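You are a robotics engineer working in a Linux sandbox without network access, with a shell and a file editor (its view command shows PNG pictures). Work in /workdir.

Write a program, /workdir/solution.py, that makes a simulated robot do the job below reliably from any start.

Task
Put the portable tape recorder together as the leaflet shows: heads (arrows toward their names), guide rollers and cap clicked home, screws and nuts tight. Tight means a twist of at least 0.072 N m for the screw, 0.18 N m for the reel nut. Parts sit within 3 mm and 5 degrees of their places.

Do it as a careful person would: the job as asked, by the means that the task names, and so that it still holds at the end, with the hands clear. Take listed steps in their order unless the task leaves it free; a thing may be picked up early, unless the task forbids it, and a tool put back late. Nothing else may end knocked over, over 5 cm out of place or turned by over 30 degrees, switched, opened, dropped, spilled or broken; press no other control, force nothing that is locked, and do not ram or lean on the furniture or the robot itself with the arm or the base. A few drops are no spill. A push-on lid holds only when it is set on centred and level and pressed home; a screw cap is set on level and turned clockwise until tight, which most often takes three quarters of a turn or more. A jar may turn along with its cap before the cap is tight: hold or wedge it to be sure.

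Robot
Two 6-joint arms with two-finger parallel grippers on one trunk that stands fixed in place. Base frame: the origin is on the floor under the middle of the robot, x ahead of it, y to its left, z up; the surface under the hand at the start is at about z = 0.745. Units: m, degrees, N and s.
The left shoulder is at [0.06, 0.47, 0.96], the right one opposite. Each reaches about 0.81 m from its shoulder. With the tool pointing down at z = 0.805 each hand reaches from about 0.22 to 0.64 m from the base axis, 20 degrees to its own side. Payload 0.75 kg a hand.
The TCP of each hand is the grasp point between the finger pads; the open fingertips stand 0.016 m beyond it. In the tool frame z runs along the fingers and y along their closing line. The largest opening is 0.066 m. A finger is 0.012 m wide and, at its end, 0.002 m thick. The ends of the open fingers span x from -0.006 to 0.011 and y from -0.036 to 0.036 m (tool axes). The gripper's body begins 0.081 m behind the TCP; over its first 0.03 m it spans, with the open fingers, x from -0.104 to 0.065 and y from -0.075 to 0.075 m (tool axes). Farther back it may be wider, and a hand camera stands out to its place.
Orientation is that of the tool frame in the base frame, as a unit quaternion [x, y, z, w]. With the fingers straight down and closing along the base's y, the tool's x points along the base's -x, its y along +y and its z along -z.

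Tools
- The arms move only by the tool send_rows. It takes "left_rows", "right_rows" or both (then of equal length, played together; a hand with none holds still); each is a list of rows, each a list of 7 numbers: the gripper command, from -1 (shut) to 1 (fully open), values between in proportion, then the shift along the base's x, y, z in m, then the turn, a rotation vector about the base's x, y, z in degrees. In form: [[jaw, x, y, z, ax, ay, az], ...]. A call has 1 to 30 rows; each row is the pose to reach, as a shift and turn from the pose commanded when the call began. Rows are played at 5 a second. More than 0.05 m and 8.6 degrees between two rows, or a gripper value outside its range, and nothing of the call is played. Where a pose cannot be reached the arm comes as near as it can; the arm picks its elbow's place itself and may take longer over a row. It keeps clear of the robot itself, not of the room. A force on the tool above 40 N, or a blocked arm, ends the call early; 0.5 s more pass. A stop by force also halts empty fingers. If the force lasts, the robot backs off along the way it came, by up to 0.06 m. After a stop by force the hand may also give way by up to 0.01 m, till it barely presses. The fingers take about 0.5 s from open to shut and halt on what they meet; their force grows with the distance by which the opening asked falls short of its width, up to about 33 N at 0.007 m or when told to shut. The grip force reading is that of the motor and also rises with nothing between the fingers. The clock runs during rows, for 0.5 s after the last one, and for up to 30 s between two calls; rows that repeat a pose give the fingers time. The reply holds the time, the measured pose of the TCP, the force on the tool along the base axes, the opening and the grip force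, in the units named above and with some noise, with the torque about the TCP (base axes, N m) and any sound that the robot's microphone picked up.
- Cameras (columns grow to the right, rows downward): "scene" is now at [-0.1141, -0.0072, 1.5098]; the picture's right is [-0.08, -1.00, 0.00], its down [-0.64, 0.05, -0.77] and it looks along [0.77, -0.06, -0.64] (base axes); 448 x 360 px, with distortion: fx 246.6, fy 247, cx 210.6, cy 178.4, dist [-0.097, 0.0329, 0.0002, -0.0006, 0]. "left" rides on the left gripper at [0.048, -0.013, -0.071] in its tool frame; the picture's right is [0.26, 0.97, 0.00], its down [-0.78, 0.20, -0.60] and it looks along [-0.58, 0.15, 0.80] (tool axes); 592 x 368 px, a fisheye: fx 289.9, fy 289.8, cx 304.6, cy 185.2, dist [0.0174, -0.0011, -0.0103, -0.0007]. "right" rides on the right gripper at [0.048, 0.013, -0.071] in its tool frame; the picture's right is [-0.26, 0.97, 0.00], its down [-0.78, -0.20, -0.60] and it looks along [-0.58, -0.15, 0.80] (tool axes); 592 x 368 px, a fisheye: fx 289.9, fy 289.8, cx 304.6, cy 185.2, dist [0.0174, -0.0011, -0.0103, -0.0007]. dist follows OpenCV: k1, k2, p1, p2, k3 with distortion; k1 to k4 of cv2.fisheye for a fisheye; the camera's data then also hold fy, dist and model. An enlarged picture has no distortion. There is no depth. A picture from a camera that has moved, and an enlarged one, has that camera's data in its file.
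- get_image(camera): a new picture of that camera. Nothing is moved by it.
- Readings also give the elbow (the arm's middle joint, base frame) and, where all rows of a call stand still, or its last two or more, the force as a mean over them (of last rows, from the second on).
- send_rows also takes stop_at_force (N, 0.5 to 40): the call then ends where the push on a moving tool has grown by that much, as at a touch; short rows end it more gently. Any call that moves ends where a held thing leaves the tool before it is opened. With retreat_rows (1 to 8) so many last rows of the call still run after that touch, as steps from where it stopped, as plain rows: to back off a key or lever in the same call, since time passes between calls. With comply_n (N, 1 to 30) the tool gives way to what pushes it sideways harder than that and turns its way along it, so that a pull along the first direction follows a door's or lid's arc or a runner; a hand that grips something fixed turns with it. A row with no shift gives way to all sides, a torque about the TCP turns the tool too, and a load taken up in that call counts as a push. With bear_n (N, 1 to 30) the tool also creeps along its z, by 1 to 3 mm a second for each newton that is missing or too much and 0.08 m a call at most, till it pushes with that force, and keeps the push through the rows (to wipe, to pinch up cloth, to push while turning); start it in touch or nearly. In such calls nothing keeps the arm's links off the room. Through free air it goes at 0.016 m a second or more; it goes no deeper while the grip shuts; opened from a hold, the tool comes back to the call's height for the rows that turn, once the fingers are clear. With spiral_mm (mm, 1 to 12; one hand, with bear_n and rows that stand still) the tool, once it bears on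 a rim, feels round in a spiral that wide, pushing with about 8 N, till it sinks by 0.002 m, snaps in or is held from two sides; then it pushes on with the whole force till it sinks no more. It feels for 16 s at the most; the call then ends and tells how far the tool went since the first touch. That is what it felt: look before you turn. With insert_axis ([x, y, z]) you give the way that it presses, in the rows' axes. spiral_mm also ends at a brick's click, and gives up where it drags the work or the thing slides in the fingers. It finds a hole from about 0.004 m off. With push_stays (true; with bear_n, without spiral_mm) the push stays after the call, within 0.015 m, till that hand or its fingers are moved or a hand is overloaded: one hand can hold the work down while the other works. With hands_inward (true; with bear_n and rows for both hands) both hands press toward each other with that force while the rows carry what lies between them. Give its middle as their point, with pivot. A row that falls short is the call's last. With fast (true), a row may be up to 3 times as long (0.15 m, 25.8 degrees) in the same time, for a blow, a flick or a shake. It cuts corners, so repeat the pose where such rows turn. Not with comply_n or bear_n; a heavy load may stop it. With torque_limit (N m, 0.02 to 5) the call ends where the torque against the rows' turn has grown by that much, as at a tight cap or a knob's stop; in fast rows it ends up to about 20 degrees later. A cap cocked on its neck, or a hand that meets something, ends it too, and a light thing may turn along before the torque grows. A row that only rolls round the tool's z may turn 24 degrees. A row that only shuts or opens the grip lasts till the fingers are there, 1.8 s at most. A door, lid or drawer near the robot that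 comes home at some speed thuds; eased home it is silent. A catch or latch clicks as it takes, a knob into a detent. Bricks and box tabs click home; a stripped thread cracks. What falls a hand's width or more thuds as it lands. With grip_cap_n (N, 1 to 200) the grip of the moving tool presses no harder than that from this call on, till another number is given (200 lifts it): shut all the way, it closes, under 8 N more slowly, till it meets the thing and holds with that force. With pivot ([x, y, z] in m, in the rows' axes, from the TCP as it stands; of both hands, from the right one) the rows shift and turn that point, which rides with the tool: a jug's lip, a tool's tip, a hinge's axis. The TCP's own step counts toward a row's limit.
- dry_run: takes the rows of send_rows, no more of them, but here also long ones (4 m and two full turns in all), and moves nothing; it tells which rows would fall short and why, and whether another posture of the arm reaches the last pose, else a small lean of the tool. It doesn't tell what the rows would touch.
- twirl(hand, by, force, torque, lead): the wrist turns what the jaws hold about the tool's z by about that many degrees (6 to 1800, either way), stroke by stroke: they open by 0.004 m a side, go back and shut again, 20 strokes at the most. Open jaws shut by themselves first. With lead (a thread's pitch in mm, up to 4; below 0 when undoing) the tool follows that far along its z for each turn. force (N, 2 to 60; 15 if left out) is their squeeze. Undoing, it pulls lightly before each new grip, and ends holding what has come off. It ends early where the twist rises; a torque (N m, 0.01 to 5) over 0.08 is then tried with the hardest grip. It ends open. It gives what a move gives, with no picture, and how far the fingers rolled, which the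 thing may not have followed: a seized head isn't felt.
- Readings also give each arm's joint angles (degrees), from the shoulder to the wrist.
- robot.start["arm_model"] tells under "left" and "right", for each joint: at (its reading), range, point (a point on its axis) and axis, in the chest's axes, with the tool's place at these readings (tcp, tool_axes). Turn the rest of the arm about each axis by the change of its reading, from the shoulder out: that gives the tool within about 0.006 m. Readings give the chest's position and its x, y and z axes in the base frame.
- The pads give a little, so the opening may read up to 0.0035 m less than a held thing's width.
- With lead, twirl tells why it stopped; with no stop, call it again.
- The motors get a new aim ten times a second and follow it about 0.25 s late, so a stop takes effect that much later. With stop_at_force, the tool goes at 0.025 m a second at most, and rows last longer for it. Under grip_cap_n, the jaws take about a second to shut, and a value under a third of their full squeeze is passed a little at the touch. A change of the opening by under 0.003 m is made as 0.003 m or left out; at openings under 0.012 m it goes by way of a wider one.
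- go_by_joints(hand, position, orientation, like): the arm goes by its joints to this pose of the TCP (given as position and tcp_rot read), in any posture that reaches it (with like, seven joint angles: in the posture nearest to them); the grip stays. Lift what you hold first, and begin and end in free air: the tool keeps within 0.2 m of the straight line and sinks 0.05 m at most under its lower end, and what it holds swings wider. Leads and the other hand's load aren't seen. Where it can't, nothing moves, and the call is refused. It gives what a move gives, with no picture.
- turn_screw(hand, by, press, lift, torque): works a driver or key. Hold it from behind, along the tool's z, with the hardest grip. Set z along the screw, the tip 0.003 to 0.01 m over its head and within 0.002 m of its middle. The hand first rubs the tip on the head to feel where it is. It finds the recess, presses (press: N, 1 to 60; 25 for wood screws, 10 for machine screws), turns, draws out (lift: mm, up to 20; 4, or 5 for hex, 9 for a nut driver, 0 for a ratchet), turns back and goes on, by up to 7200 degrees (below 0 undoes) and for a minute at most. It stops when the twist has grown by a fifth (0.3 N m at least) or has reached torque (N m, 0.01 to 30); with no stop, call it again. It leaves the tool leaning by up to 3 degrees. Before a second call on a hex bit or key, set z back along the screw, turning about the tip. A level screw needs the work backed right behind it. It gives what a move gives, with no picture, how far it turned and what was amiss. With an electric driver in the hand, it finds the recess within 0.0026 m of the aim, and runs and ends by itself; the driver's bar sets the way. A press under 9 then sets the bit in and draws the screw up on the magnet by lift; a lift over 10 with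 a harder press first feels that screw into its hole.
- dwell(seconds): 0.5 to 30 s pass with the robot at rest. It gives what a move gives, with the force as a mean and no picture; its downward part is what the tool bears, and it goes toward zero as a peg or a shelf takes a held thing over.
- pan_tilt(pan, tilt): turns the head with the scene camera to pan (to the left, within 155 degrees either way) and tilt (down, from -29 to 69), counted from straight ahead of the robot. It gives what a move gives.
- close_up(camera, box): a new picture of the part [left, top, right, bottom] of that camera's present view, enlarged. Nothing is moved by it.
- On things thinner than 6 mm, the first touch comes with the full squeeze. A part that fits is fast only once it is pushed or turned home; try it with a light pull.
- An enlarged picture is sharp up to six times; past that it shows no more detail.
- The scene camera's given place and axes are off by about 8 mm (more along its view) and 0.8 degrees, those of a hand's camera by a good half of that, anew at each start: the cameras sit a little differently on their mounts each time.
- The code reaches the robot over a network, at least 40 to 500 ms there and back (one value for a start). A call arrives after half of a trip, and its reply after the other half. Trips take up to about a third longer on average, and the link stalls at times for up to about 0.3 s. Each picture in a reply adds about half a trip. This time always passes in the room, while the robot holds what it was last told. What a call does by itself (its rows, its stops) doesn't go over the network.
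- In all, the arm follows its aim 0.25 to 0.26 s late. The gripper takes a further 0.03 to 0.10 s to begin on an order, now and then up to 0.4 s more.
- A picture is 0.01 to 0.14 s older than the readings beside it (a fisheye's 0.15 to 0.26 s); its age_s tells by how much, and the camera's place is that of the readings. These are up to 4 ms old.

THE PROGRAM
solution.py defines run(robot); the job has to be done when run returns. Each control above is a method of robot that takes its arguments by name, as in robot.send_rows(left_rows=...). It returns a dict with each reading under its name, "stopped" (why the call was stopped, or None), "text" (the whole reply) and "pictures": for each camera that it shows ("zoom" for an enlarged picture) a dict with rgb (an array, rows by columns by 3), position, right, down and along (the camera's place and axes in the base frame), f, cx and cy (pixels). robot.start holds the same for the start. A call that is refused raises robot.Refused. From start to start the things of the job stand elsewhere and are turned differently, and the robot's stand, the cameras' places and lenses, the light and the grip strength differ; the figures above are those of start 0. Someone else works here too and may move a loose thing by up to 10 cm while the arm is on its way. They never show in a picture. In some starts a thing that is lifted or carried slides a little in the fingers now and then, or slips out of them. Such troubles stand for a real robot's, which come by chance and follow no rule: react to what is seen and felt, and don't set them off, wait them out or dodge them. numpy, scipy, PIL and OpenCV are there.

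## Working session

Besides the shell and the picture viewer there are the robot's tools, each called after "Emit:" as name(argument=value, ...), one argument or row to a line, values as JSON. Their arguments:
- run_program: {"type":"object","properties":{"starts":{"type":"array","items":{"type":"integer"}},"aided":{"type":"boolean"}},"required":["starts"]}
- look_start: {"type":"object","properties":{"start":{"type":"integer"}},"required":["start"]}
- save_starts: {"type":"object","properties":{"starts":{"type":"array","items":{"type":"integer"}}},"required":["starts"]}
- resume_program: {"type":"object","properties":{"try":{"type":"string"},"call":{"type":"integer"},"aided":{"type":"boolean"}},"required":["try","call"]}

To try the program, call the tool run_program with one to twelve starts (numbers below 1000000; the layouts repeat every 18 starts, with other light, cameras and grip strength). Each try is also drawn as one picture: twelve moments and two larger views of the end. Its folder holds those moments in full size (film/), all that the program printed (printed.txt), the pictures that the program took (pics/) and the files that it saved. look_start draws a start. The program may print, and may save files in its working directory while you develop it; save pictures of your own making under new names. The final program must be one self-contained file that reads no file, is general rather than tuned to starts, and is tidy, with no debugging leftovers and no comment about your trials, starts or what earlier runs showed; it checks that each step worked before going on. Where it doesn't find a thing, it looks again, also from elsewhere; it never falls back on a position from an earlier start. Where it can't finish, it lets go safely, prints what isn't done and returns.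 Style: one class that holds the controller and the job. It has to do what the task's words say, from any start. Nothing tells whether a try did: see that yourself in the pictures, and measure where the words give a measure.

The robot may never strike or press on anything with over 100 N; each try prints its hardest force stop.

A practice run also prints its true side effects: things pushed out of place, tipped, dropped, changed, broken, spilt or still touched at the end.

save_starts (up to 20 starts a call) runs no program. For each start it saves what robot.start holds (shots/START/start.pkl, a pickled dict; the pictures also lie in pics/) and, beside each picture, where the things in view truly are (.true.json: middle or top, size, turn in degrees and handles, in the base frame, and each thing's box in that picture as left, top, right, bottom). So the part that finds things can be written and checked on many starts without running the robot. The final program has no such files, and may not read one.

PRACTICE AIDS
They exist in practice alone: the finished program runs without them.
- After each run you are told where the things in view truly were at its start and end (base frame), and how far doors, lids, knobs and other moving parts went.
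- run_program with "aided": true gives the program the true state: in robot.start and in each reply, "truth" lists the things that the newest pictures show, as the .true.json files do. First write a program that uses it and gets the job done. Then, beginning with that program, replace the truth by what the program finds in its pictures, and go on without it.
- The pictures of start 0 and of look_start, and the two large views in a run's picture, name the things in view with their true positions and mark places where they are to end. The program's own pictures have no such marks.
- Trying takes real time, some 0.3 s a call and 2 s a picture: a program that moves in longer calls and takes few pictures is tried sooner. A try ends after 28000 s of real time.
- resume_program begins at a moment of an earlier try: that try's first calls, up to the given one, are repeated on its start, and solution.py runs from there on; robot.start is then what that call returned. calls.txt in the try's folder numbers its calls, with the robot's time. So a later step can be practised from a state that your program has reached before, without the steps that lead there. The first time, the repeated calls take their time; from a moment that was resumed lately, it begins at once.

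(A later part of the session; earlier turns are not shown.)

```bash
cd /workdir/dev; cat src/e_robot.py
```

```text
# ---------------------------------------------------------------- the robot

LAG = np.radians([[-0.2, -1.6, -0.55, -0.12, -0.3, -0.12], [0.2, -0.5, -0.1, 0.12, -0.05, 0.12]])
LAG_RANGE = np.radians(1.3)
PLAY = np.radians([0.4, 1.0, 0.5, 0.3, 0.25, 0.25])
STIFFNESS = np.array([100, 255, 180, 60, 110, 15])
READ_SIGNS = {"left": (-1, 1, 1, -1, 1, -1), "right": (1, 1, 1, 1, 1, 1)}
FINGERTIPS, TOW_LAG = shift(z=15), 11 * MM
LEAN_BACK = {"left": frame(origin=(0.2, 0.68, 1)) @ leaning(55, 0), "right": frame(origin=(0.2, -0.68, 1)) @ leaning(-55, 0)}
OFFSETS, MOUNT = {"left": slice(0, 6), "right": slice(12, 18)}, {"left": slice(6, 12), "right": slice(18, 24)}
FLEX, PLACE = slice(24, 30), slice(30, 36)
FLEX_SPREAD = spread(0.7, 0.3)
TILE = np.array([90, 72])


class Mishap(Exception):
    """A step did not work out; the job looks again and tries anew."""


def loose_thing(name, pose, height):
    """A thing's pose is in the world while it lies about, in the tool's frame while held, and in the recorder's on its seat."""
    return SimpleNamespace(name=name, kind=THINGS[name], pose=pose, level=height, seat=None, latched=False, done=False)


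def doubt_about(part, pose, millimetres, degrees):
    """The covariance, in a part's frame, of steps about its middle along and around the base's axes."""
    return seen_from(inv(pose) @ frame(origin=carry(pose, part.middle)), spread(millimetres, degrees))


def line(start, end, millimetres, degrees=7.5):
    """Evenly spaced poses from one pose (left out) to another."""
    step = apart(start, end)
    count = int(max(np.linalg.norm(step[:3]) / MM / millimetres, np.degrees(np.linalg.norm(step[3:])) / degrees)) + 1
    return [nudged(start, step * (i + 1) / count) for i in range(count)]


def jacobian(hand, joints):
    """The tool's shift and turn, in the base's axes, for a turn of each joint."""
    tool, moved = tool_at(hand, joints), tool_at(hand, joints + 1e-5 * np.eye(6))
    return np.c_[moved[:, :3, 3] - tool[:3, 3], rotvec(moved[:, :3, :3] @ tool[:3, :3].T)].T / 1e-5


class Assembler:
    """The controller and the job."""

    def __init__(self, robot):
        self.robot, self.reply = robot, robot.start
        self.arms = {hand: SimpleNamespace(aim=self.joints(hand), lag=LAG.copy(), rising=np.ones(6, bool), jaw=1.0, parked=False,
                                           mount=inv(self.read_pose(hand)) @ camera_pose(robot.start["pictures"][hand]))
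                     for hand in HANDS}
        self.mats = dict.fromkeys(HANDS + ("scene",), np.array([4.8, -0.1, -0.15]))
        self.errors, self.doubt = np.zeros(36), np.zeros((36, 36))
        self.surveyed, self.seen, self.looked_from = None, None, np.eye(4)
        self.floor, self.bare = np.full(MAP_SIZE, TABLE, np.float32), np.zeros(MAP_SIZE, bool)
        self.things, self.refuted, self.barred = [], [], []
        self.held, self.offered, self.leg = None, None, None
        self.snapped, self.moored = False, False

    # ---- where the hands and the recorder are

    def read_pose(self, hand):
        return frame(Rotation.from_quat(self.reply[hand + "_tcp_rot"]).as_matrix(), self.reply[hand + "_position"])

    def joints(self, hand):
        """The motors' angles, made finer than their readings with the help of the tool's pose."""
        angles = np.radians(np.delete(self.reply[hand + "_joint angles"], 2)) * READ_SIGNS[hand]
        tool, pose = tool_at(hand, angles), self.read_pose(hand)
        miss = np.r_[pose[:3, 3] - tool[:3, 3], rotvec(pose[:3, :3] @ tool[:3, :3].T)]
        weights = np.array([5, 5, 5, 0.8, 0.8, 0.8])
        gain = jacobian(hand, angles) * weights[:, None]
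        return angles + np.linalg.solve(gain.T @ gain + np.eye(6), gain.T @ (miss * weights))

    def gap(self, hand):
        return self.reply[hand + "_width"] / MM

    def tool(self, hand, errors=None, joints=None):
        """Where the tool truly is, as far as the pictures have told."""
        errors = self.errors if errors is None else errors
        joints = self.joints(hand) if joints is None else joints
        return nudged(tool_at(hand, joints + errors[OFFSETS[hand]]), errors[FLEX])

    def mount(self, hand, errors=None):
        return nudged(self.arms[hand].mount, (self.errors if errors is None else errors)[MOUNT[hand]])

    def recorder(self, errors=None):
        return nudged(self.surveyed, (self.errors if errors is None else errors)[PLACE])

    def scenery(self, *without):
        """The shapes of the recorder and of the things that lie about or are fitted, in the world."""
        return placed(lumps(RECORDER.shape), self.recorder()) + [
            body for thing in self.things if not any(thing is other for other in without)
            for body in placed(lumps(thing.kind.shape), self.pose_of(thing))]

    def landmarks(self):
        """The round parts that are home, and the shape of the recorder with them in its own frame."""
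        things = [thing for thing in self.things if thing.done and thing.kind.period < 360]
        fitted = [each for thing in things for each in placed(thing.kind.shape, inv(self.recorder()) @ self.pose_of(thing))]
        return things, RECORDER.shape + [each for each in fitted if each.facing is None]

    def ledges(self):
        """The level faces of the recorder on which a loose part may lie, by their heights."""
        ledges = {TABLE + DECK: placed(DECK_TOP, self.recorder())}
        for thing in self.things:
            if thing.seat and thing.name == "head cover":
                ledges[TABLE + DECK + COVER] = placed(COVER_TOP, self.pose_of(thing))
        return ledges

    def thing_on(self, seat):
        return next((thing for thing in self.things if thing.seat is seat), None)

    def pose_of(self, thing):
        if thing.done:
            return self.recorder() @ thing.seat.pose @ turn("z", yaw_of(thing.pose))
        return self.recorder() @ thing.pose if thing.seat else thing.pose

    def reliefs(self, *without):
        return reliefs_of(self.floor, self.scenery(*without))

    # ---- moving

    def play(self, paths, **options):
        """Plays paths of poses as rows, for one hand or both; tells why the robot stopped early, if it did."""
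        rows = {}
        for hand, poses in paths.items():
            poses, base = np.array(poses), tool_at(hand, self.arms[hand].aim)
            turns = np.degrees(rotvec(poses[:, :3, :3] @ base[:3, :3].T))
            jaws = np.full(len(poses), self.arms[hand].jaw)
            rows[hand + "_rows"] = np.c_[jaws, poses[:, :3, 3] - base[:3, 3], turns].round(7).tolist()
        self.reply = reply = self.robot.send_rows(**rows, **options)
        self.snapped |= "snap" in reply["text"]
        for hand, poses in paths.items():
            arm = self.arms[hand]
            arm.aim, arm.parked = joints_for(hand, poses[-1]), False
            if reply["stopped"] or "out of reach" in reply["text"]:
                arm.aim = self.joints(hand) + arm.lag.mean(0)
                self.swing_to(hand, arm.aim)
        return reply["stopped"]

    def send(self, hand, aims, gap=None, **options):
        """Takes an arm through joint aims, after setting the fingers if asked."""
        arm = self.arms[hand]
        ends = tool_at(hand, np.array([arm.aim, *aims]))
        steps = [pose for start, end in zip(ends, ends[1:]) for pose in line(start, end, 48, 25 if options.get("fast") else 8.4)]
        if gap is not None:
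            steps, arm.jaw = [ends[0]] + steps, float(np.clip(gap / 33 - 1, -1, 1))
        for first in range(0, len(steps), 30):
            if stopped := self.play({hand: steps[first:first + 30]}, **options):
                return stopped
        return None

    def swing_to(self, hand, aim):
        """Gives an arm a new aim by its joints, whatever it was told before, if the robot finds a way there."""
        pose = tool_at(hand, aim)
        with suppress(self.robot.Refused):
            self.reply = self.robot.go_by_joints(
                hand=hand, position=pose[:3, 3].tolist(), orientation=Rotation.from_matrix(pose[:3, :3]).as_quat().tolist(),
                like=np.insert(np.degrees(aim) * READ_SIGNS[hand], 2, 0).tolist())
            self.arms[hand].aim = aim

    def follow(self, hand, tools, gap=None, pushes=0, **options):
        """Takes the tool through true poses, allowing for the joints' sag and friction, and pushing down (N) if asked."""
        arm, before, aims = self.arms[hand], self.joints(hand), []
        unflexed = np.array(tools) @ inv(nudged(np.eye(4), self.errors[FLEX]))
        wanted = joints_for(hand, unflexed, SAFE_REACH) - self.errors[OFFSETS[hand]]
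        for joints, push in zip(wanted, np.broadcast_to(pushes, len(wanted))):
            moves = (abs(joints - before) > np.radians(0.12)) & (push < 6)
            arm.rising, before = np.where(moves, joints > before, arm.rising), np.where(moves, joints, before)
            aims.append(joints + np.where(arm.rising, arm.lag[1], arm.lag[0]) - jacobian(hand, joints)[2] * push / STIFFNESS)
        return self.send(hand, aims, gap, **options)

    def glide(self, hand, tools, gap=None, fast=False):
        """Follows poses through free air."""
        stopped = self.follow(hand, tools, gap, fast=fast)
        if stopped:
            raise Mishap(stopped)
        self.learn_lag(hand)

    def touching(self, hand):
        return self.reply[hand + "_ft_force"][2] > 5.5

    def learn_lag(self, hand):
        """Notes how far the joints rest behind their aims. Only the shoulder's lag is learnt for each direction apart."""
        if not self.touching(hand):
            arm = self.arms[hand]
            change = arm.aim - self.joints(hand) - np.where(arm.rising, arm.lag[1], arm.lag[0])
            arm.lag += change
            arm.lag[int(not arm.rising[1]), 1] -= change[1]
            arm.lag = arm.lag.clip(LAG - LAG_RANGE, LAG + LAG_RANGE)

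    def tip(self, tool):
        """The point that has to be placed exactly: the fingertips, or the leading end of the held part."""
        return (tool @ (self.held.pose @ shift(z=self.held.kind.lead) if self.held else FINGERTIPS))[:3, 3]

    def nudge(self, hand, goal):
        """A small, slow step toward a pose. The large joints turn back only for a good reason; the wrist makes up for them."""
        arm, tool = self.arms[hand], self.tool(hand)
        gain, tip = jacobian(hand, self.joints(hand)), self.tip(tool)
        gain[:3] += np.cross(gain[3:].T, tip - tool[:3, 3]).T
        miss = np.r_[self.tip(goal) - tip, rotvec(goal[:3, :3] @ tool[:3, :3].T)]
        weights, large, options = np.array([1000, 1000, 800, 50, 50, 30]), np.arange(6) < 3, []
        for flips in np.ndindex(2, 2, 2, 1, 1, 1):
            rising = arm.rising ^ np.bool_(flips)
            found = lsq_linear(np.vstack([gain * weights[:, None], 40 * np.eye(6)]), np.r_[miss * weights, np.zeros(6)],
                               (np.where(large & rising, 0, -1), np.where(large & ~rising, 0, 1)), "bvls")
            options.append((found.cost + 0.3 * sum(flips), found.x))
        step = 0.9 * min(options, key=lambda option: option[0])[1]
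        back = (abs(step) > np.radians(0.03)) & ((step > 0) != arm.rising)
        arm.rising = arm.rising ^ back
        step += 0.7 * back * np.sign(step) * PLAY
        stopped = self.send(hand, [arm.aim + step])
        if stopped:
            raise Mishap(stopped)

    def tip_miss(self, hand, goal):
        return (self.tip(self.tool(hand)) - self.tip(goal)) / MM

    def creep(self, hand, goal, within, tries=6):
        """Nudges the tip to within so many millimetres of a pose, but no lower than what it meets."""
        for _ in range(tries):
            miss = self.tip_miss(hand, goal)
            blocked = max(miss[2], 0) * self.touching(hand)
            if np.hypot(*miss[:2]) < within and abs(miss[2] - blocked) < max(1.5 * within, 1.2):
                return True
            self.nudge(hand, shift(z=blocked) @ goal)
        return False

    def settle(self, hand, goal, within, pace=12, gap=None):
        """Brings the tool down to a pose, as exactly as asked if friction allows."""
        for _ in range(2):
            step = apart(self.tool(hand), goal)
            if np.linalg.norm(step[:3]) > 4.5 * MM or np.linalg.norm(step[3:]) > np.radians(1.5) or gap:
                above = shift(z=1.5) @ goal
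                detour = [shift(z=5) @ above] if self.tool(hand)[2, 3] < above[2, 3] + MM else []
                self.glide(hand, line(self.tool(hand), (detour + [above])[0], pace) + [above] * len(detour), gap)
            there, gap = self.creep(hand, goal, within), None
            self.learn_lag(hand)
            if there:
                break
        if np.linalg.norm(self.tip_miss(hand, goal)) > 12:
            raise Mishap("the hand is held up")

    def travel(self, hand, goal, gap=None, alone=True):
        """Up, across and down to a pose, clear of everything on the way."""
        if alone:
            self.park(HANDS[hand == "left"])
        here = self.tool(hand)
        first, last = joints_for(hand, here), joints_for(hand, goal)
        count = int(max(np.linalg.norm(goal[:3, 3] - here[:3, 3]) / 0.04, np.degrees(np.linalg.norm(last - first)) / 9)) + 2
        shares = np.linspace(0, 1, count + 1)
        shares = 0.5 * shares + 0.25 * (1 - np.cos(np.pi * shares))
        path = tool_at(hand, first + shares[:, None] * (last - first))
        path[:, :3, 3] = here[:3, 3] + shares[:, None] * (goal[:3, 3] - here[:3, 3])
        points = np.vstack(hand_points(50) + ((carry(self.held.pose, footprint(self.held.kind)),) if self.held else ()))
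        fine = np.array([[nudged(a, share * apart(a, b)) for share in np.linspace(0, 1, 6)] for a, b in zip(path, path[1:])])
        rise = (22 - headroom(self.reliefs(self.held)[2], fine.reshape(-1, 4, 4), points)).reshape(count, -1) * MM
        needed = np.where(rise > 0, fine[..., 2, 3] + rise, 0).max(1)
        rows_away = abs(np.arange(count + 1)[:, None] - np.arange(count) - 0.5)
        path[:, 2, 3] = np.maximum(path[:, 2, 3], (needed - 0.025 * np.maximum(rows_away - 2.5, 0)).max(1))
        self.glide(hand, line(here, path[0], 25) + list(path[1:]) + line(path[-1], goal, 20), gap)

    def park(self, hand):
        """Takes an arm out of the other's way and out of the head camera's view."""
        arm, goal = self.arms[hand], joints_for(hand, LEAN_BACK[hand])
        if not arm.parked:
            here = self.tool(hand)
            if here[2, 3] < 0.98:
                self.follow(hand, line(here, frame(origin=(0, 0, 1 - here[2, 3])) @ here, 40))
            self.swing_to(hand, goal)
            if abs(self.joints(hand) - goal).max() > 0.15:
                self.send(hand, np.linspace(arm.aim, goal, 21)[1:])
                self.swing_to(hand, goal)
            arm.lag, arm.parked = LAG.copy(), True

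    def lift(self, hand, by):
        self.glide(hand, line(self.tool(hand), shift(z=by) @ self.tool(hand), 7))

    def grip(self, hand, gap):
< truncated lines 280-375 >
...f.sight_recorder(view, 0.55)
        if sights < 2:
            raise Mishap(f"the {hand} camera does not make out the recorder")

    # ---- surveying the table

    def overview(self):
        """One sharp picture of the table from the head, with the arms out of its way."""
        for hand in HANDS:
            self.park(hand)
        picture = self.robot.get_image(camera="scene")["pictures"]["scene"]
        whole = make_view(picture, camera_pose(picture))
        spots = pixels(whole, level(oblong(190, 850, -560, 600), TABLE / MM)).clip(0, whole.size)
        columns, rows = (np.linspace(low, high - tile, int(np.ceil((high - low - 4) / (tile - 4)))).astype(int).tolist()
                         for low, high, tile in zip(spots.min(0), spots.max(0), TILE))
        picture = stitch([self.robot.close_up(camera="scene", box=[x, y, *(TILE + (x, y)).tolist()])["pictures"]["zoom"]
                          for y in rows for x in columns])
        view = make_view(picture, camera_pose(picture))
        self.paint(view, "scene")
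        view.table = table_mask(view)
        blank(view, ~view.table)
        return view

    def spot_recorder(self, view):
        """The recorder's pose as the head's camera has it."""
        shape = self.landmarks()[1]
        if self.seen is not None:
            found = fit(view, shape, self.seen, spread((6, 6, 0.3), (0.05, 0.05, 2)), 6)
            if found.score > 0.6:
                return found.pose
        found = find_recorder(view)
        if not found or found.score < 0.45:
            raise Mishap("the recorder is not to be seen")
        return found.pose

    def learn_robot(self, view, seen):
        """Starts the estimate of all errors afresh from a first sight of the recorder."""
        self.errors, self.doubt = np.zeros(36), np.zeros((36, 36))
        self.surveyed = frame(righted(seen)[:3, :3], ground(view, pixels(view, seen[:3, 3]), TABLE + DECK))
        self.doubt[PLACE, PLACE] = spread((14, 14, 1), (0.1, 0.1, 1.5))
        for hand in HANDS:
            self.doubt[OFFSETS[hand], OFFSETS[hand]] = np.diag(np.radians([0.5, 0.5, 0.5, 1.5, 1.5, 3.5]) ** 2)
            self.doubt[MOUNT[hand], MOUNT[hand]] = spread((3.5, 3.5, 6), 0.6)
        for hand in HANDS:
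            self.calibrate(hand)

    def survey(self):
        """Finds the recorder and all loose things anew. The first time, it has the arms calibrated on the recorder."""
        self.things = [thing for thing in self.things if thing.seat]
        view = self.overview()
        seen, first = self.spot_recorder(view), self.seen is None
        if first:
            self.learn_robot(view, seen)
        else:
            moved = apart(self.seen, seen) * (1, 1, 0, 0, 0, 1)
            if np.linalg.norm(moved[:2]) > 1.5 * MM or abs(moved[5]) > np.radians(0.5):
                self.surveyed = nudged(self.recorder(), moved) @ inv(self.recorder()) @ self.surveyed
                self.doubt[PLACE, PLACE] += spread((4, 4, 0), (0, 0, 1))
        self.seen, view.pose = seen, self.recorder() @ inv(seen) @ view.pose
        self.list_things(view, first)

    def things_on(self, view, camera, names, height):
        """Finds things on the table or on a ledge: their names, their fits and that height."""
        margin = 3 if camera == "scene" else 7
        self.paint(view, camera, height, names)
        blank(view, ~self.ledge_mask(view, height, margin) if height > TABLE else silhouette(view, view.screens + self.scenery(), margin))
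        return [(name, each, height) for name, each in find_things(view, names, height, self.refuted)]

    def list_things(self, view, first):
        """Lists the parts that are still to be fitted. Those that do not show clearly on the table may lie on the deck,
        but from this far a screw there cannot be told from a pin's shadow."""
        wanted = [seat.name for seat in SEATS if not self.thing_on(seat)]
        blank(view, silhouette(view, self.scenery(), 3))
        found = [(name, each, TABLE) for name, each in find_things(view, wanted + list(CLUTTER), TABLE, self.refuted)]
        self.floor, self.bare = floor_of(view, view.table)
        unsure = Counter(wanted) - Counter(name for name, each, _ in found if each.merit > 1.15) - Counter(screw=2)
        if unsure and not first:
            found += self.things_on(view, "scene", list(unsure.elements()), TABLE + DECK)
        wanted += CLUTTER
        for name, each, height in sorted(found, key=lambda option: -option[1].merit):
            if name in wanted:
                wanted.remove(name)
                self.things.append(loose_thing(name, each.pose, height))

    def search(self, seat):
        """Looks for a seat's part with the hands' cameras, where the head's may not see it: on the recorder, then around it."""
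        x, y, _ = self.recorder()[:3, 3]
        above = carry(self.recorder(), level([seat.pose[:2, 3] / MM, (-70, -10), (70, -10)], 0))
        beside = [(x + ahead, y + side * aside, TABLE) for side in (1, -1) for ahead, aside in ((0, 0.24), (0.16, 0.12))]
        for spot in np.array([*above, *beside[:2], *((0.29, aside, TABLE) for aside in (0.35, 0.17, 0, -0.17, -0.35)), *beside[2:]]):
            hand, on_recorder = HANDS[int(spot[1] < 0)], spot[2] > TABLE
            with suppress(Mishap):
                self.hover(hand, spot, backs=(120, 160) if on_recorder else (180, 220))
                view = self.look(hand, (130, 0, 480, 350))
                if on_recorder:
                    self.sight_recorder(view, 0.55)
                for height in [TABLE, *self.ledges()] if on_recorder else [TABLE]:
                    for name, found, _ in self.things_on(self.restated(view), hand, [seat.name] * (1 + 2 * (height > TABLE)), height):
                        if found.merit > 1.1 if height == TABLE else found.merit > 1 and found.score > 0.45:
                            self.things.append(loose_thing(name, found.pose, height))
                            return
        raise Mishap(f"the {seat.name} is nowhere to be seen")

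    # ---- taking and placing

    def sight_resting(self, view, thing):
        """Finds a loose thing in a hand's view, near where it was last seen; False if it does not show there."""
        part, before, others = thing.kind, thing.pose, self.scenery(thing)
        self.paint(view, view.hand, thing.level, [thing.name])
        blank(view, silhouette(view, view.screens) | silhouette(view, others) & ~silhouette(view, placed(part.shape, before), 25))
        view.screens += others
        if part.radius > 0.05:
            found = fit(view, part.shape, before, doubt_about(part, before, (5, 5, 1.5), (0.5, 0.5, 4)), 6)
            found.colour = match(view, part, [found.pose], 0)[0][0]
        else:
            rests = part.rests + part.perches
            where = np.r_[carry(before, part.middle)[:2], thing.level], 0.02, ((2, 2, 1.5), (0.5, 0.5, 6)), 0, before
            found = find(view, part, rests, *where)
            if found.score < 0.55:
                found = max([found] + [find(view, part, [rest], *where) for rest in rests],
                            key=lambda each: each.colour + 0.8 * each.score)
        in_place = np.linalg.norm(carry(found.pose, part.middle) - carry(before, part.middle)) < 8 * MM
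        shows = found.colour + found.score > (0.85 if in_place else 1)
        if thing.level > TABLE:
            buried = heights_at(self.reliefs(thing)[0], carry(found.pose, footprint(part))) > thing.level + 5 * MM
            shows = shows and found.score > 0.42 and buried.mean() < 0.25
        if shows:
            thing.pose = nearest_copy(part, found.pose, before)
        return shows

    def visit(self, thing, spot, backs=(80, 110, 150)):
        """A hand's view from above a spot on the table, in which a loose thing is found anew; else its place is doubted."""
        hand = HANDS[int(spot[1] < 0)]
        self.refuted.append((thing.name, thing.pose[:3, 3]))
        self.hover(hand, spot, backs=backs)
        view = self.look(hand, (110, 0, 500, 368))
        if not self.sight_resting(view, thing):
            raise Mishap(f"the {thing.name} is not where it was")
        self.refuted.pop()
        return view

    def sight_cover(self, thing):
        """Looks at the cover from beside it, to tell its open side from its closed one."""
        evidence = 0
        for spot in sorted(carry(thing.pose, [(0, side * 0.09, 0) for side in (-1, 1)]), key=lambda spot: spot[0]):
            if abs(evidence) < 0.1:
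                evidence += closed_side(self.visit(thing, spot, (130, 170)), thing.pose)
        thing.pose = thing.pose @ turn("z", 180 * (evidence < 0))

    def take(self, thing, leg):
        """Grips a resting thing as planned, after two looks from ever nearer; False if it lies otherwise than thought."""
        hand, part = leg.hand, thing.kind
        thing.pose, leg.name, self.leg = leg.start, thing.name, leg

        def grasp(back=0, up=0):
            return shift(z=up + leg.rise) @ tools_for(thing.pose @ leg.hold, leg.lean, part.room, part.bite) @ shift(z=-back)

        self.travel(hand, grasp(40, 20), min(part.width + 30, 66))
        if not self.sight_resting(self.look(hand), thing):
            self.visit(thing, carry(thing.pose, part.middle))
            return False
        if np.degrees(np.linalg.norm(apart(leg.start, thing.pose)[3:])) > 25:
            return False
        self.settle(hand, grasp(10, 12), 1.5, gap=min(part.width + 9, 66))
        view = self.look(hand, (185, 40, 425, 280))
        view.screens += self.scenery(thing)
        found = fit_either(view, part.shape, thing.pose, doubt_about(part, thing.pose, (1, 1, 0.8), (0.5, 0.5, 1.5)),
                           doubt_about(part, thing.pose, 4, (1, 1, 3)), 0)
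        if found.score > 0.35:
            thing.pose = nearest_copy(part, found.pose, thing.pose)
        self.settle(hand, grasp(4, 8), 0.6)
        self.settle(hand, grasp(), 0.6, 4)
        self.grip(hand, 0)
        leg.start, thing.pose, self.held = thing.pose, inv(self.tool(hand)) @ thing.pose, thing
        thing.pose[1, 3] -= (thing.pose @ leg.hold)[1, 3]
        self.check_grip(hand, thing)
        self.lift(hand, 15)
        return True

    def holds(self, hand, thing):
        return abs(self.gap(hand) - thing.kind.width + 1.5) < 3.5 + 0.04 * thing.kind.width

    def check_grip(self, hand, thing):
        if not self.holds(hand, thing):
            raise Mishap(f"the {thing.name} is not between the fingers")

    def sight_held(self, view, loose):
        """Measures how the held thing sits between the fingers; False if it does not show there."""
        thing, tool = self.held, self.tool(view.hand)
        self.check_grip(view.hand, thing)
        doubts = (spread((1.5, 0.4, 1.5), (2, 4, 2)) if loose else spread((0.6, 0.3, 0.6), (1, 1.5, 1)),
                  spread((3.5, 0.4, 3.5), (2, 12, 2)))
        found = fit_either(self.restated(view, thing), thing.kind.shape, tool @ thing.pose,
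                           *(seen_from(inv(thing.pose) @ shift(z=12), doubt) for doubt in doubts))
        if found.score > 0.35:
            thing.pose = inv(tool) @ found.pose
        return found.score > 0.35

    def release(self, hand):
        """Opens a little, then draws the hand straight up."""
        thing, tool = self.held, self.tool(hand)
        self.grip(hand, min(thing.kind.width + 9, 66))
        thing.pose, self.held = tool @ thing.pose, None
        self.lift(hand, 25)

    def put_down(self, hand, pose):
        thing = self.held
        self.travel(hand, shift(z=20) @ pose @ inv(thing.pose))
        self.sight_held(self.look(hand), True)
        goal = pose @ inv(thing.pose)
        self.settle(hand, shift(z=6) @ goal, 2)
        self.follow(hand, line(self.tool(hand), shift(z=-1.5) @ goal, 3))
        self.release(hand)
        thing.pose, thing.level = pose, TABLE + DECK * (pose[2, 3] > TABLE + DECK / 2)

    def set_aside(self, thing, taken=()):
        """Moves a loose part to an open spot, off the shapes given, if need be by its ends; False if it cannot."""
        part, later = thing.kind, reliefs_of(self.floor, self.scenery(thing) + list(taken))
        for grasped in [part] * 2 + [endways(part, thing.pose)] * 2 * (abs(thing.pose[2, 2]) < 0.5):
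            spots = np.concatenate(parking_poses(grasped, later[0], self.bare, thing.pose[2, 2] < 0.9) or [np.zeros((0, 4, 4))])
            if len(spots):
                leg = first_leg(grasped, thing.pose, spots, grasp_costs(grasped, spots, later), self.reliefs(thing))
                thing.kind = grasped
                if np.isfinite(leg.cost) and self.take(thing, leg):
                    self.put_down(leg.hand, leg.end)
                    thing.kind, self.leg = part, None
                    return True
                thing.kind = part
        return False

    def make_room(self, thing):
        """Frees a part that cannot be gripped where it lies, by setting it or one of its neighbours aside."""
        def between(other):
            return np.linalg.norm(other.pose[:3, 3] - thing.pose[:3, 3]) - other.kind.radius * (other is not thing)

        loose = sorted((other for other in self.things if other.name in KINDS and not other.seat), key=between)
        if not any(self.set_aside(other, placed(thing.kind.shape, thing.pose)) for other in loose
                   if between(other) < thing.kind.radius + 25 * MM):
            raise Mishap(f"there is no way to bring the {thing.name} to its place")

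    def fetch(self, seat):
        """Takes a part for a seat in a grasp that suits it, handing it over or turning it on the table if need be."""
        if not any(thing.name == seat.name and not thing.seat for thing in self.things):
            self.search(seat)
        if seat.name == "head cover":
            self.sight_cover(next(thing for thing in self.things if thing.name == seat.name))
        barred = [leg for leg in self.barred if leg.name == seat.name]
        for attempt in range(8):
            options = []
            for thing in self.things:
                if thing.name == seat.name and not thing.seat:
                    reliefs = self.reliefs(thing)
                    goals, costs = seat_costs(seat, self.recorder(), reliefs)
                    options.append((first_leg(thing.kind, thing.pose, self.recorder() @ goals, costs, reliefs, self.bare, barred), thing))
            leg, thing = min(options, key=lambda option: option[0].cost)
            if not np.isfinite(leg.cost):
                if attempt % 2:
                    self.make_room(thing)
                else:
                    self.visit(thing, carry(thing.pose, thing.kind.middle))
            elif not self.take(thing, leg):
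                barred.append(leg)
            elif leg.last:
                return leg.hand, inv(self.recorder()) @ leg.end
            else:
                self.put_down(leg.hand, leg.end)
        raise Mishap(f"the {seat.name} could not be brought into a fit grasp")
```

```bash
cd /workdir/dev; sed -n 276,380p src/e_robot.py; cat harness.py; cat full.py
```

```text
    def lift(self, hand, by):
        self.glide(hand, line(self.tool(hand), shift(z=by) @ self.tool(hand), 7))

    def grip(self, hand, gap):
        self.send(hand, [], gap)

    # ---- looking with a hand's camera

    def look(self, hand, box=(140, 0, 470, 330)):
        """A view from a resting hand. What the arm's flex was elsewhere is forgotten as it moves on."""
        self.send(hand, [self.arms[hand].aim])
        picture = self.robot.close_up(camera=hand, box=list(box))["pictures"]["zoom"]
        step, self.looked_from = apart(self.looked_from, self.tool(hand)), self.tool(hand)
        kept = np.exp(-np.linalg.norm(step[:3]) / 0.12 - np.linalg.norm(step[3:]) / 0.7)
        self.errors[FLEX] *= kept
        self.doubt[FLEX] *= kept
        self.doubt[:, FLEX] *= kept
        self.doubt[FLEX, FLEX] += (1 - kept ** 2) * FLEX_SPREAD
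        self.doubt[PLACE, PLACE] += spread((0.1, 0.1, 0), (0, 0, 0.02))
        view = make_view(picture, np.eye(4))
        view.hand = hand
        return self.restated(view)

    def paint(self, view, camera, height=TABLE, names=()):
        """Sorts a view's colours, taking the table or a ledge for the ground of the things named."""
        mat = mat_tint(view)
        if mat is not None:
            self.mats[camera] = mat
        add_paints(view, self.mats[camera], self.ledge_mask(view, height) if height > TABLE else None, "screw" in names)

    def ledge_mask(self, view, height, margin=0):
        """The pixels in which a ledge is not hidden by the fingers or by what is fixed to the recorder."""
        fixed = view.screens + self.scenery(*(thing for thing in self.things if not thing.seat))
        higher = [body for body in fixed if body.points[:, 2].max() > height + 3 * MM]
        return silhouette(view, self.ledges().get(height, [])) & ~silhouette(view, higher, margin)

    def restated(self, view, *without):
        """The view with the camera's pose as now believed, and with all that can hide things from it but those given."""
        tool = self.tool(view.hand)
        view.pose = tool @ self.mount(view.hand)
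        view.screens = placed(fingers_shape(self.gap(view.hand), 75, 1), tool)
        for thing in self.things:
            if not any(thing is other for other in without):
                if thing is self.held:
                    view.screens += placed(lumps(thing.kind.shape), tool @ thing.pose)
                elif thing.seat:
                    view.screens += placed(lumps(thing.kind.shape), self.pose_of(thing))
        return view

    def observe(self, view, shape, predict, least):
        """Corrects the errors' estimate by where a shape, predicted from them in the camera's frame, shows in a view.
        Where it shows poorly, the estimate may be worse than thought."""
        guess, best = predict(self.errors), None
        gain = np.array([apart(guess, predict(self.errors + step)) for step in 1e-5 * np.eye(36)]).T / 1e-5
        for doubt in (self.doubt, 2 * self.doubt):
            covariance = gain @ doubt @ gain.T + spread(0.15, 0.08)
            wide = best or np.trace(covariance[3:, 3:]) > np.radians(0.75) ** 2
            found = fit(view, shape, view.pose @ guess, covariance, 8 if wide else 0)
            if not best or found.score > best[0].score + 0.1:
                best = found, doubt, covariance
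            if best[0].score > 0.68:
                break
        found, doubt, covariance = best
        if found.score < least:
            return False
        spreads = doubt @ gain.T
        self.errors = self.errors + spreads @ np.linalg.solve(covariance, apart(view.pose @ guess, found.pose))
        self.doubt = doubt - spreads @ np.linalg.solve(np.eye(6) + found.information @ covariance, found.information) @ spreads.T
        return True

    def sight_recorder(self, view, least=0.4):
        hand, joints, (things, shape) = view.hand, self.joints(view.hand), self.landmarks()
        return self.observe(self.restated(view, *things), shape, lambda errors: inv(
            self.tool(hand, errors, joints) @ self.mount(hand, errors)) @ self.recorder(errors), least)

    def sight_fingers(self, view):
        """The black fingers show best in a picture whose bright parts are flattened."""
        dark = make_view(dict(rgb=np.minimum(view.rgb, np.uint8(np.percentile(view.rgb, 60) * 0.6)), f=view.f,
                              cx=view.centre[0], cy=view.centre[1]), view.pose)
        return self.observe(dark, fingers_shape(self.gap(view.hand)), lambda errors: inv(self.mount(view.hand, errors)), 0.8)

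    def hover(self, hand, point, side=0, lean=-30, backs=(110, 150, 190)):
        """Holds the open hand so that its camera looks at a point."""
        outward = np.degrees(np.arctan2(*(point - SHOULDER[hand])[1::-1]))
        options = np.array([frame(origin=point) @ leaning(outward + side + 180 * (lean < 0) + veer, np.sign(lean) * tilt)
                            @ turn("y", -20) @ shift(z=-back) @ turn("y", 20)
                            for veer in (0, -15, 15) for tilt in abs(lean) + np.array([0, 10, 20, 30]) for back in backs])
        costs = tool_costs(hand, options, self.reliefs(), 66) + 0.015 * np.arange(len(options))
        if not np.isfinite(costs.min()):
            raise Mishap("a place to look from is out of reach")
        self.travel(hand, options[costs.argmin()], 66)

    def calibrate(self, hand):
        """Learns the camera's mount from the fingers, and the joints' offsets from the recorder seen in several postures."""
        middle, sights = self.recorder()[:3, 3] + (-0.04, 0.05 if hand == "left" else -0.05, 0), 0
        for side, lean in ((0, -30), (35, 25), (-35, -40)):
            self.hover(hand, middle, side, lean)
            view = self.look(hand, (120, 0, 488, 368))
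            self.sight_fingers(view)
            sights += self.sight_recorder(view, 0.55)
        if sights < 2:
            raise Mishap(f"the {hand} camera does not make out the recorder")

    # ---- surveying the table

"""dev only: logging wrappers round the program"""
import os,traceback,builtins,resource
from dbg import *
START=int(os.getcwd().split('start')[-1]) if 'start' in os.getcwd() else -1
F=open('log.txt','w') if START>=0 else sys.stdout
CALLS=[];N=[0];A=[None];FITS=[];VIEW=[None];LIMIT=dict(time=9e9,mishaps=99);MIS=[];TRUTH=[[]]
class Enough(Exception): pass
def say(*a):
    t=A[0].reply.get('time_s',0) if A[0] else 0
    print('%6.0f'%t,*[round(float(x),2) if isinstance(x,(float,np.floating)) else x.round(1) if isinstance(x,np.ndarray) and abs(x).max()>1 else x for x in a],file=F,flush=True)
def mmdeg(s): return (np.array(s)*[1e3,1e3,1e3,57.3,57.3,57.3]).round(1)
def save(im,tag):
    N[0]+=1;n=f'v{N[0]:03d}_{tag}.jpg'.replace(' ','_');cv2.imwrite(n,im[...,::-1],[1,85]);return n
def wrap(name,before=None,after=None,cls=None):
    cls=cls or main.Assembler;f=getattr(cls,name)
    def g(*a,**k):
        c=before(*a,**k) if before else None
        r=f(*a,**k)
        if after: after(c,r,*a,**k)
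        return r
    setattr(cls,name,g)
def flush():
    v=VIEW[0]
    if v is not None: save(v.im,getattr(v,'hand','head'));VIEW[0]=None
def keep(v,s,**k):
    pickle.dump(dict(jpg=cv2.imencode('.jpg',v.rgb[...,::-1],[1,98,cv2.IMWRITE_JPEG_SAMPLING_FACTOR,cv2.IMWRITE_JPEG_SAMPLING_FACTOR_444])[1],f=v.f,cx=v.centre[0],cy=v.centre[1],pose=v.pose,mats=s.mats,truth=TRUTH[0],things=[(t.name,t.pose,t.seat and SEATS_ID[id(t.seat)]+1,t is s.held,t.done) for t in s.things],**k),open('v%03d.pkl'%(N[0]+1),'wb'))
SEATS_ID={id(x):i for i,x in enumerate(SEATS)}
def _look(c,v,s,*a,**k):
    flush();v.im=(np.sqrt(v.rgb/255)*255).astype(np.uint8);VIEW[0]=v;say('look',v.hand,'-> v%03d'%(N[0]+1));del FITS[:]
    keep(v,s,tool=s.tool(v.hand),gap=s.gap(v.hand),rec=s.recorder())
def _over(c,v,s):
    flush();v.im=(np.sqrt(v.rgb/255)*255).astype(np.uint8);say('overview',v.size,'-> v%03d'%(N[0]+1));keep(v,s,err=None if s.seen is None else s.recorder()@inv(s.seen));N[0]+=1;v.n=N[0]
def _spot(c,r,s,v): say('  spot',FITS[-1][0].score,r[:3,3]*1e3,yaw_of(r));draw(v,RECORDER.shape,r,v.im)
def _list(c,r,s,v,first):
    for t in s.things:
        draw(v,t.kind.shape,s.pose_of(t),v.im,(0,255,0) if t.seat else (255,0,0));cv2.putText(v.im,t.name[:6],tuple(np.int32(pixels(v,s.pose_of(t)[:3,3])+(15,-15)).tolist()),0,.6,(255,255,0),2)
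    cv2.imwrite('v%03d_head.jpg'%v.n,v.im[...,::-1]);cv2.imwrite('v%03d_floor.png'%v.n,np.uint8(np.dstack([(s.reliefs()[0]-TABLE).clip(0,.08)*3000,(s.floor>TABLE+MM)*128,s.bare*90]))[::-2,::-2])
    say('SURVEY',len(s.things),'rec',s.recorder()[:3,3]*1e3,yaw_of(s.recorder()),'err',np.degrees(s.errors[0:6]),np.degrees(s.errors[12:18]),mmdeg(s.errors[30:]),'cpu',time.process_time(),'MB',resource.getrusage(0).ru_maxrss//1000)
def _things(c,r,v,wanted,height,*a): say('  things',height,' '.join(f'{n[:2]+n[-3:]}:{f.merit:.2f}' for n,f in r))
_fit=main.fit
def fit_(view,shape,guess,cov,keep=4):
    t=time.process_time();r=_fit(view,shape,guess,cov,keep);FITS.append((r,mmdeg(apart(guess,r.pose)),time.process_time()-t));return r
main.fit=fit_
def _n(*a,**k): return len(FITS)
def _obs(c,r,s,view,shape,predict,least):
    f,d,t=max(FITS[c:],key=lambda f:f[0].score);say('  rec' if len(shape)>5 else '  fingers',r,' '.join('%.2f'%f[0].score for f in FITS[c:]),f.points,d)
    draw(view,shape,view.pose@predict(s.errors),VIEW[0].im,(255,0,0) if r else (255,0,255),9)
_sr=main.Assembler.sight_resting
def sight_resting(s,view,thing):
    c,n=thing.pose.copy(),len(FITS)
    try: r=_sr(s,view,thing);return r
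    except Mishap: r='NO';raise
    finally:
        fs=[f[0] for f in FITS[n:] if hasattr(f[0],'colour')];f=min(fs,key=lambda f:np.linalg.norm(f.pose[:3,3]-thing.pose[:3,3])) if r!='NO' else max(fs,key=lambda f:f.colour+.8*f.score)
        say('  rest',thing.name,r,f.colour,f.score,'moved',(carry(f.pose,thing.kind.middle)-carry(c,thing.kind.middle))*1e3,'at',carry(f.pose,thing.kind.middle)*1e3,'tilt',tilt_of(f.pose));draw(view,thing.kind.shape,f.pose,view.im,(0,255,0),9)
def _held0(s,view,*a): return s.held.pose.copy(),len(FITS)
def _held(c,r,s,view,*a):
    h=s.held;g=h.kind.holds[0][:3,3];c,n=c
    say('  held',' '.join('%.2f'%f[0].score for f in FITS[n:]),'grip at',carry(h.pose,g)*1e3,'slid',(carry(h.pose,g)-carry(c,g))*1e3,np.degrees(rotvec(h.pose[:3,:3]@c[:3,:3].T)).round(1),'gap',s.gap(view.hand));draw(view,h.kind.shape,s.tool(view.hand)@h.pose,view.im,(0,255,0),9)
def _send0(s,hand,*a,**k):
    if s.reply['time_s']>LIMIT['time']: raise Enough
    return s.arms[hand].aim.copy(),s.joints(hand)
def _send(c,r,s,hand,aims,*a,**k):
    CALLS.append(dict(hand=hand,aim0=c[0],q0=c[1],aim=aims[-1] if len(aims) else c[0],n=len(aims),q=s.joints(hand),lead=s.arms[hand].rising.copy(),F=s.reply[hand+'_ft_force'],M=s.reply[hand+'_moment'],t=s.reply['time_s'],w=s.gap(hand),stopped=r,caller=[sys._getframe(i).f_code.co_name for i in range(2,7)]))
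    if r: say('  !!',r[:130],CALLS[-1]['caller'])
def _settle0(s,*a,**k): return len(CALLS)
def _settle(c,r,s,hand,goal,within,*a,**k): say('  settle',len(CALLS)-c,'calls, miss',s.tip_miss(hand,goal).round(1),'of',within,'Fz',s.reply[hand+'_ft_force'][2])
def _take0(s,thing,leg): say('TAKE',thing.name,leg.hand,'lean',leg.lean,'cost',leg.cost,'rise',leg.rise,'last',leg.last,'end',leg.end[:3,3]*1e3,round(yaw_of(leg.end)),round(tilt_of(leg.end)),'tilts',round(180-tilt_of(leg.start@leg.hold@leaning(0,leg.lean))),round(180-tilt_of(leg.end@leg.hold@leaning(0,leg.lean))),'cpu',time.process_time())
def _grip0(s,hand,gap):
    if gap==0 and VIEW[0] is not None and len(FITS)==1 and not hasattr(FITS[0][0],'colour') and s.leg: say('  second',FITS[0][0].score,FITS[0][1]);draw(VIEW[0],THINGS[s.leg.name].shape,FITS[0][0].pose,VIEW[0].im,(0,255,0),9)
def _grip(c,r,s,hand,gap,**k): say('  grip',gap,'->',s.gap(hand),s.reply[hand+'_gripper_force'])
CUR=[None]
def off(s,hand):
    P=inv(s.recorder())@s.tool(hand)@(s.held.pose if s.held else FINGERTIPS);return (P[:3,3]-CUR[0].pose[:3,3])*1e3,round(float(tilt_of(P)),1)
def _follow(c,r,s,hand,tools,gap=None,pushes=0,**k):
    who=sys._getframe(2).f_code.co_name
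    if who in('slide','press','press_in','swing','set_home'): say('   ',who,len(tools),'push',round(float(np.max(pushes))),*off(s,hand),'F',np.round(s.reply[hand+'_ft_force']))
    if who=='tighten':
        t=s.tool(hand);tw=(s.reply[hand+'_moment']+np.cross(t[:3,3]-(s.recorder()@CUR[0].pose)[:3,3],s.reply[hand+'_ft_force']))[2];say('    wind %.3f %.3f'%(tw,np.dot(s.reply[hand+'_moment'],-t[:3,2])),'lag',np.degrees(s.arms[hand].aim-s.joints(hand)).round(2),'gap',s.gap(hand),'h',s.height_of(s.thing_on(CUR[0])),'F',np.round(s.reply[hand+'_ft_force']),'TQ %.3f'%k['torque_limit'] if r and 'torque' in r else '')
def _creep0(s,hand,goal,*a): return len(CALLS),s.tip_miss(hand,goal).round(1)
def _creep(c,r,s,hand,goal,*a):
    if sys._getframe(2).f_code.co_name!='settle': say('    creep',r,len(CALLS)-c[0],*c[1],'|',*off(s,hand),'F',np.round(s.reply[hand+'_ft_force']))
def _measure(c,r,s,view,t):
    f=min(FITS[c:],key=lambda f:np.linalg.norm(f[0].pose-s.pose_of(t)))[0] if r else max(FITS[c:],key=lambda f:f[0].score)[0];rec=[x for x in TRUTH[0] if 'tape' in x['name']]
    near=[x for x in TRUTH[0] if x['name']==t.name and np.linalg.norm(np.array(x['centre'])-(s.recorder()@t.seat.pose)[:3,3])<.05]
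    say('  MEASURE',t.name,r,f.score,((t.pose-t.seat.pose)[:3,3]*1e3).round(1),'yaw',yaw_of(t.pose),'tilt',tilt_of(t.pose),'truth',[(round((x['centre'][2]-TABLE-DECK-t.seat.pose[2,3]-t.kind.middle[2])*1e3,1),float(wrapped(x['yaw']-rec[0]['yaw'])) if rec else None,x.get('tilt')) for x in near])
    draw(view,t.kind.shape,f.pose,view.im,(0,255,0) if r else (255,0,255),9)
def _adv0(s,seat): CUR[0]=seat;say('=====',seat.name,SEATS_ID[id(seat)],'finish' if s.thing_on(seat) else 'insert');dump(s)
def _stroke(c,r,s,t,pose,pen): say('STROKE',r.hand,r.by,'cost',r.cost,'tilt',180-tilt_of(pose@r.grasp))
def tell(*a):
    say('MISHAP' if sys.exc_info()[0] else 'PRINT',*a);builtins.print(*a)
    if sys.exc_info()[0]:
        say('   in',[f.name for f in traceback.extract_tb(sys.exc_info()[2]) if f.name!='g'] if sys.exc_info()[0] is Mishap else traceback.format_exc());MIS.append(a[0].split(':')[0])
        if MIS.count(MIS[-1])>=LIMIT['mishaps']: raise Enough
def _side(c,r,view,pose): say('  SIDE',r,'was',round(yaw_of(pose)),'truth',[x['yaw'] for x in TRUTH[0] if x['name']=='head cover'])
def _play0(s,paths,**k): return {h:s.tool(h) for h in paths}
def _play(c,r,s,paths,**k):
    if len(paths)>1: say('TOW',r,*[x for h in paths for x in(h,((s.tool(h)-c[h])[:3,3]*1e3).round(1),'of',((paths[h][-1]-paths[h][0])[:3,3]*1e3).round(),np.round(s.reply[h+'_ft_force']),s.gap(h))])
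def _berth(c,r,s): say('BERTH',*((None,) if r is None else (r[:3,3]*1e3,yaw_of(r))))
def install():
    wrap('play',_play0,_play);wrap('berth',None,_berth)
    wrap('closed_side',None,_side,main)
    main.Assembler.sight_resting=sight_resting;main.print=tell;wrap('find_things',None,_things,main)
    for n,b,a in (('look',None,_look),('overview',None,_over),('spot_recorder',None,_spot),('list_things',None,_list),('observe',_n,_obs),('sight_held',_held0,_held),('send',_send0,_send),('settle',_settle0,_settle),('take',_take0,None),('grip',_grip0,_grip),('follow',None,_follow),('creep',_creep0,_creep),('measure',_n,_measure),('advance',_adv0,None),('plan_stroke',None,_stroke)): wrap(n,b,a)
class Counting:
    def __init__(s,robot): s.r=robot;s.n=0;s.start=robot.start;s.Refused=getattr(robot,'Refused',KeyError)
    def __getattr__(s,name):
        f=getattr(s.r,name)
        def g(**k):
            try: r=f(**k)
            except s.Refused as e: say('  REFUSED',name,str(e)[:200]);raise
            s.n+=1
            if r.get('truth') and r.get('pictures'): TRUTH[0]=r['truth']
            if name in('send_rows','go_by_joints'):
                extra=[l[:170] for l in r.get('text','').split('\n') if l and not l.startswith(('time_s','left_','right_','chest','head pan','left joints allow','right joints allow','stopped in','stops so far','truth'))]
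                if extra: say('  ##',s.n,extra)
            return r
        return g
def dump(s):
    d={k:v for k,v in s.__dict__.items() if k not in('robot','floor','bare','reply','things','held','offered')};d['bare']=cv2.imencode('.png',np.uint8(s.bare))[1];d['floor']=cv2.imencode('.png',np.uint8(((s.floor-TABLE)*1e3).round().clip(0,255)))[1]
    d['things']=[dict(t.__dict__,kind=None,seat=t.seat and SEATS_ID[id(t.seat)]+1) for t in s.things]
    pickle.dump(d,open('state%04d.pkl'%s.robot.n,'wb'));say('state at call',s.robot.n)
def restore(s,path):
    d=pickle.load(open(path,'rb'));s.__dict__.update(d);s.bare=cv2.imdecode(d['bare'],0)>0;s.floor=np.float32(cv2.imdecode(d['floor'],0)*MM+TABLE);s.held=s.offered=None
    if hasattr(s,'robot'): s.robot.n=int(path[-8:-4])
    s.things=[SimpleNamespace(**dict(t,kind=THINGS[t['name']],seat=t['seat'] and SEATS[t['seat']-1])) for t in d['things']]
def guarded(job):
    def run(robot):
        install();robot=Counting(robot);s=A[0]=main.Assembler(robot)
        try: job(s)
        except Enough: say('ENOUGH')
        except Exception: say('CRASH',traceback.format_exc())
        flush();pickle.dump(CALLS,open('calls.pkl','wb'));say('END',sum(t.done for t in s.things),'done; mishaps',len(MIS),'cpu',time.process_time(),'MB',resource.getrusage(0).ru_maxrss//1000)
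    return run
def only(indices): main.LEAFLET=[x for x in ([s for s in step if SEATS_ID[id(s)] in indices] for step in LEAFLET) if x]
from harness import *
def job(s):
    LIMIT.update(time=3300,mishaps=5);s.run()
run=guarded(job)
```

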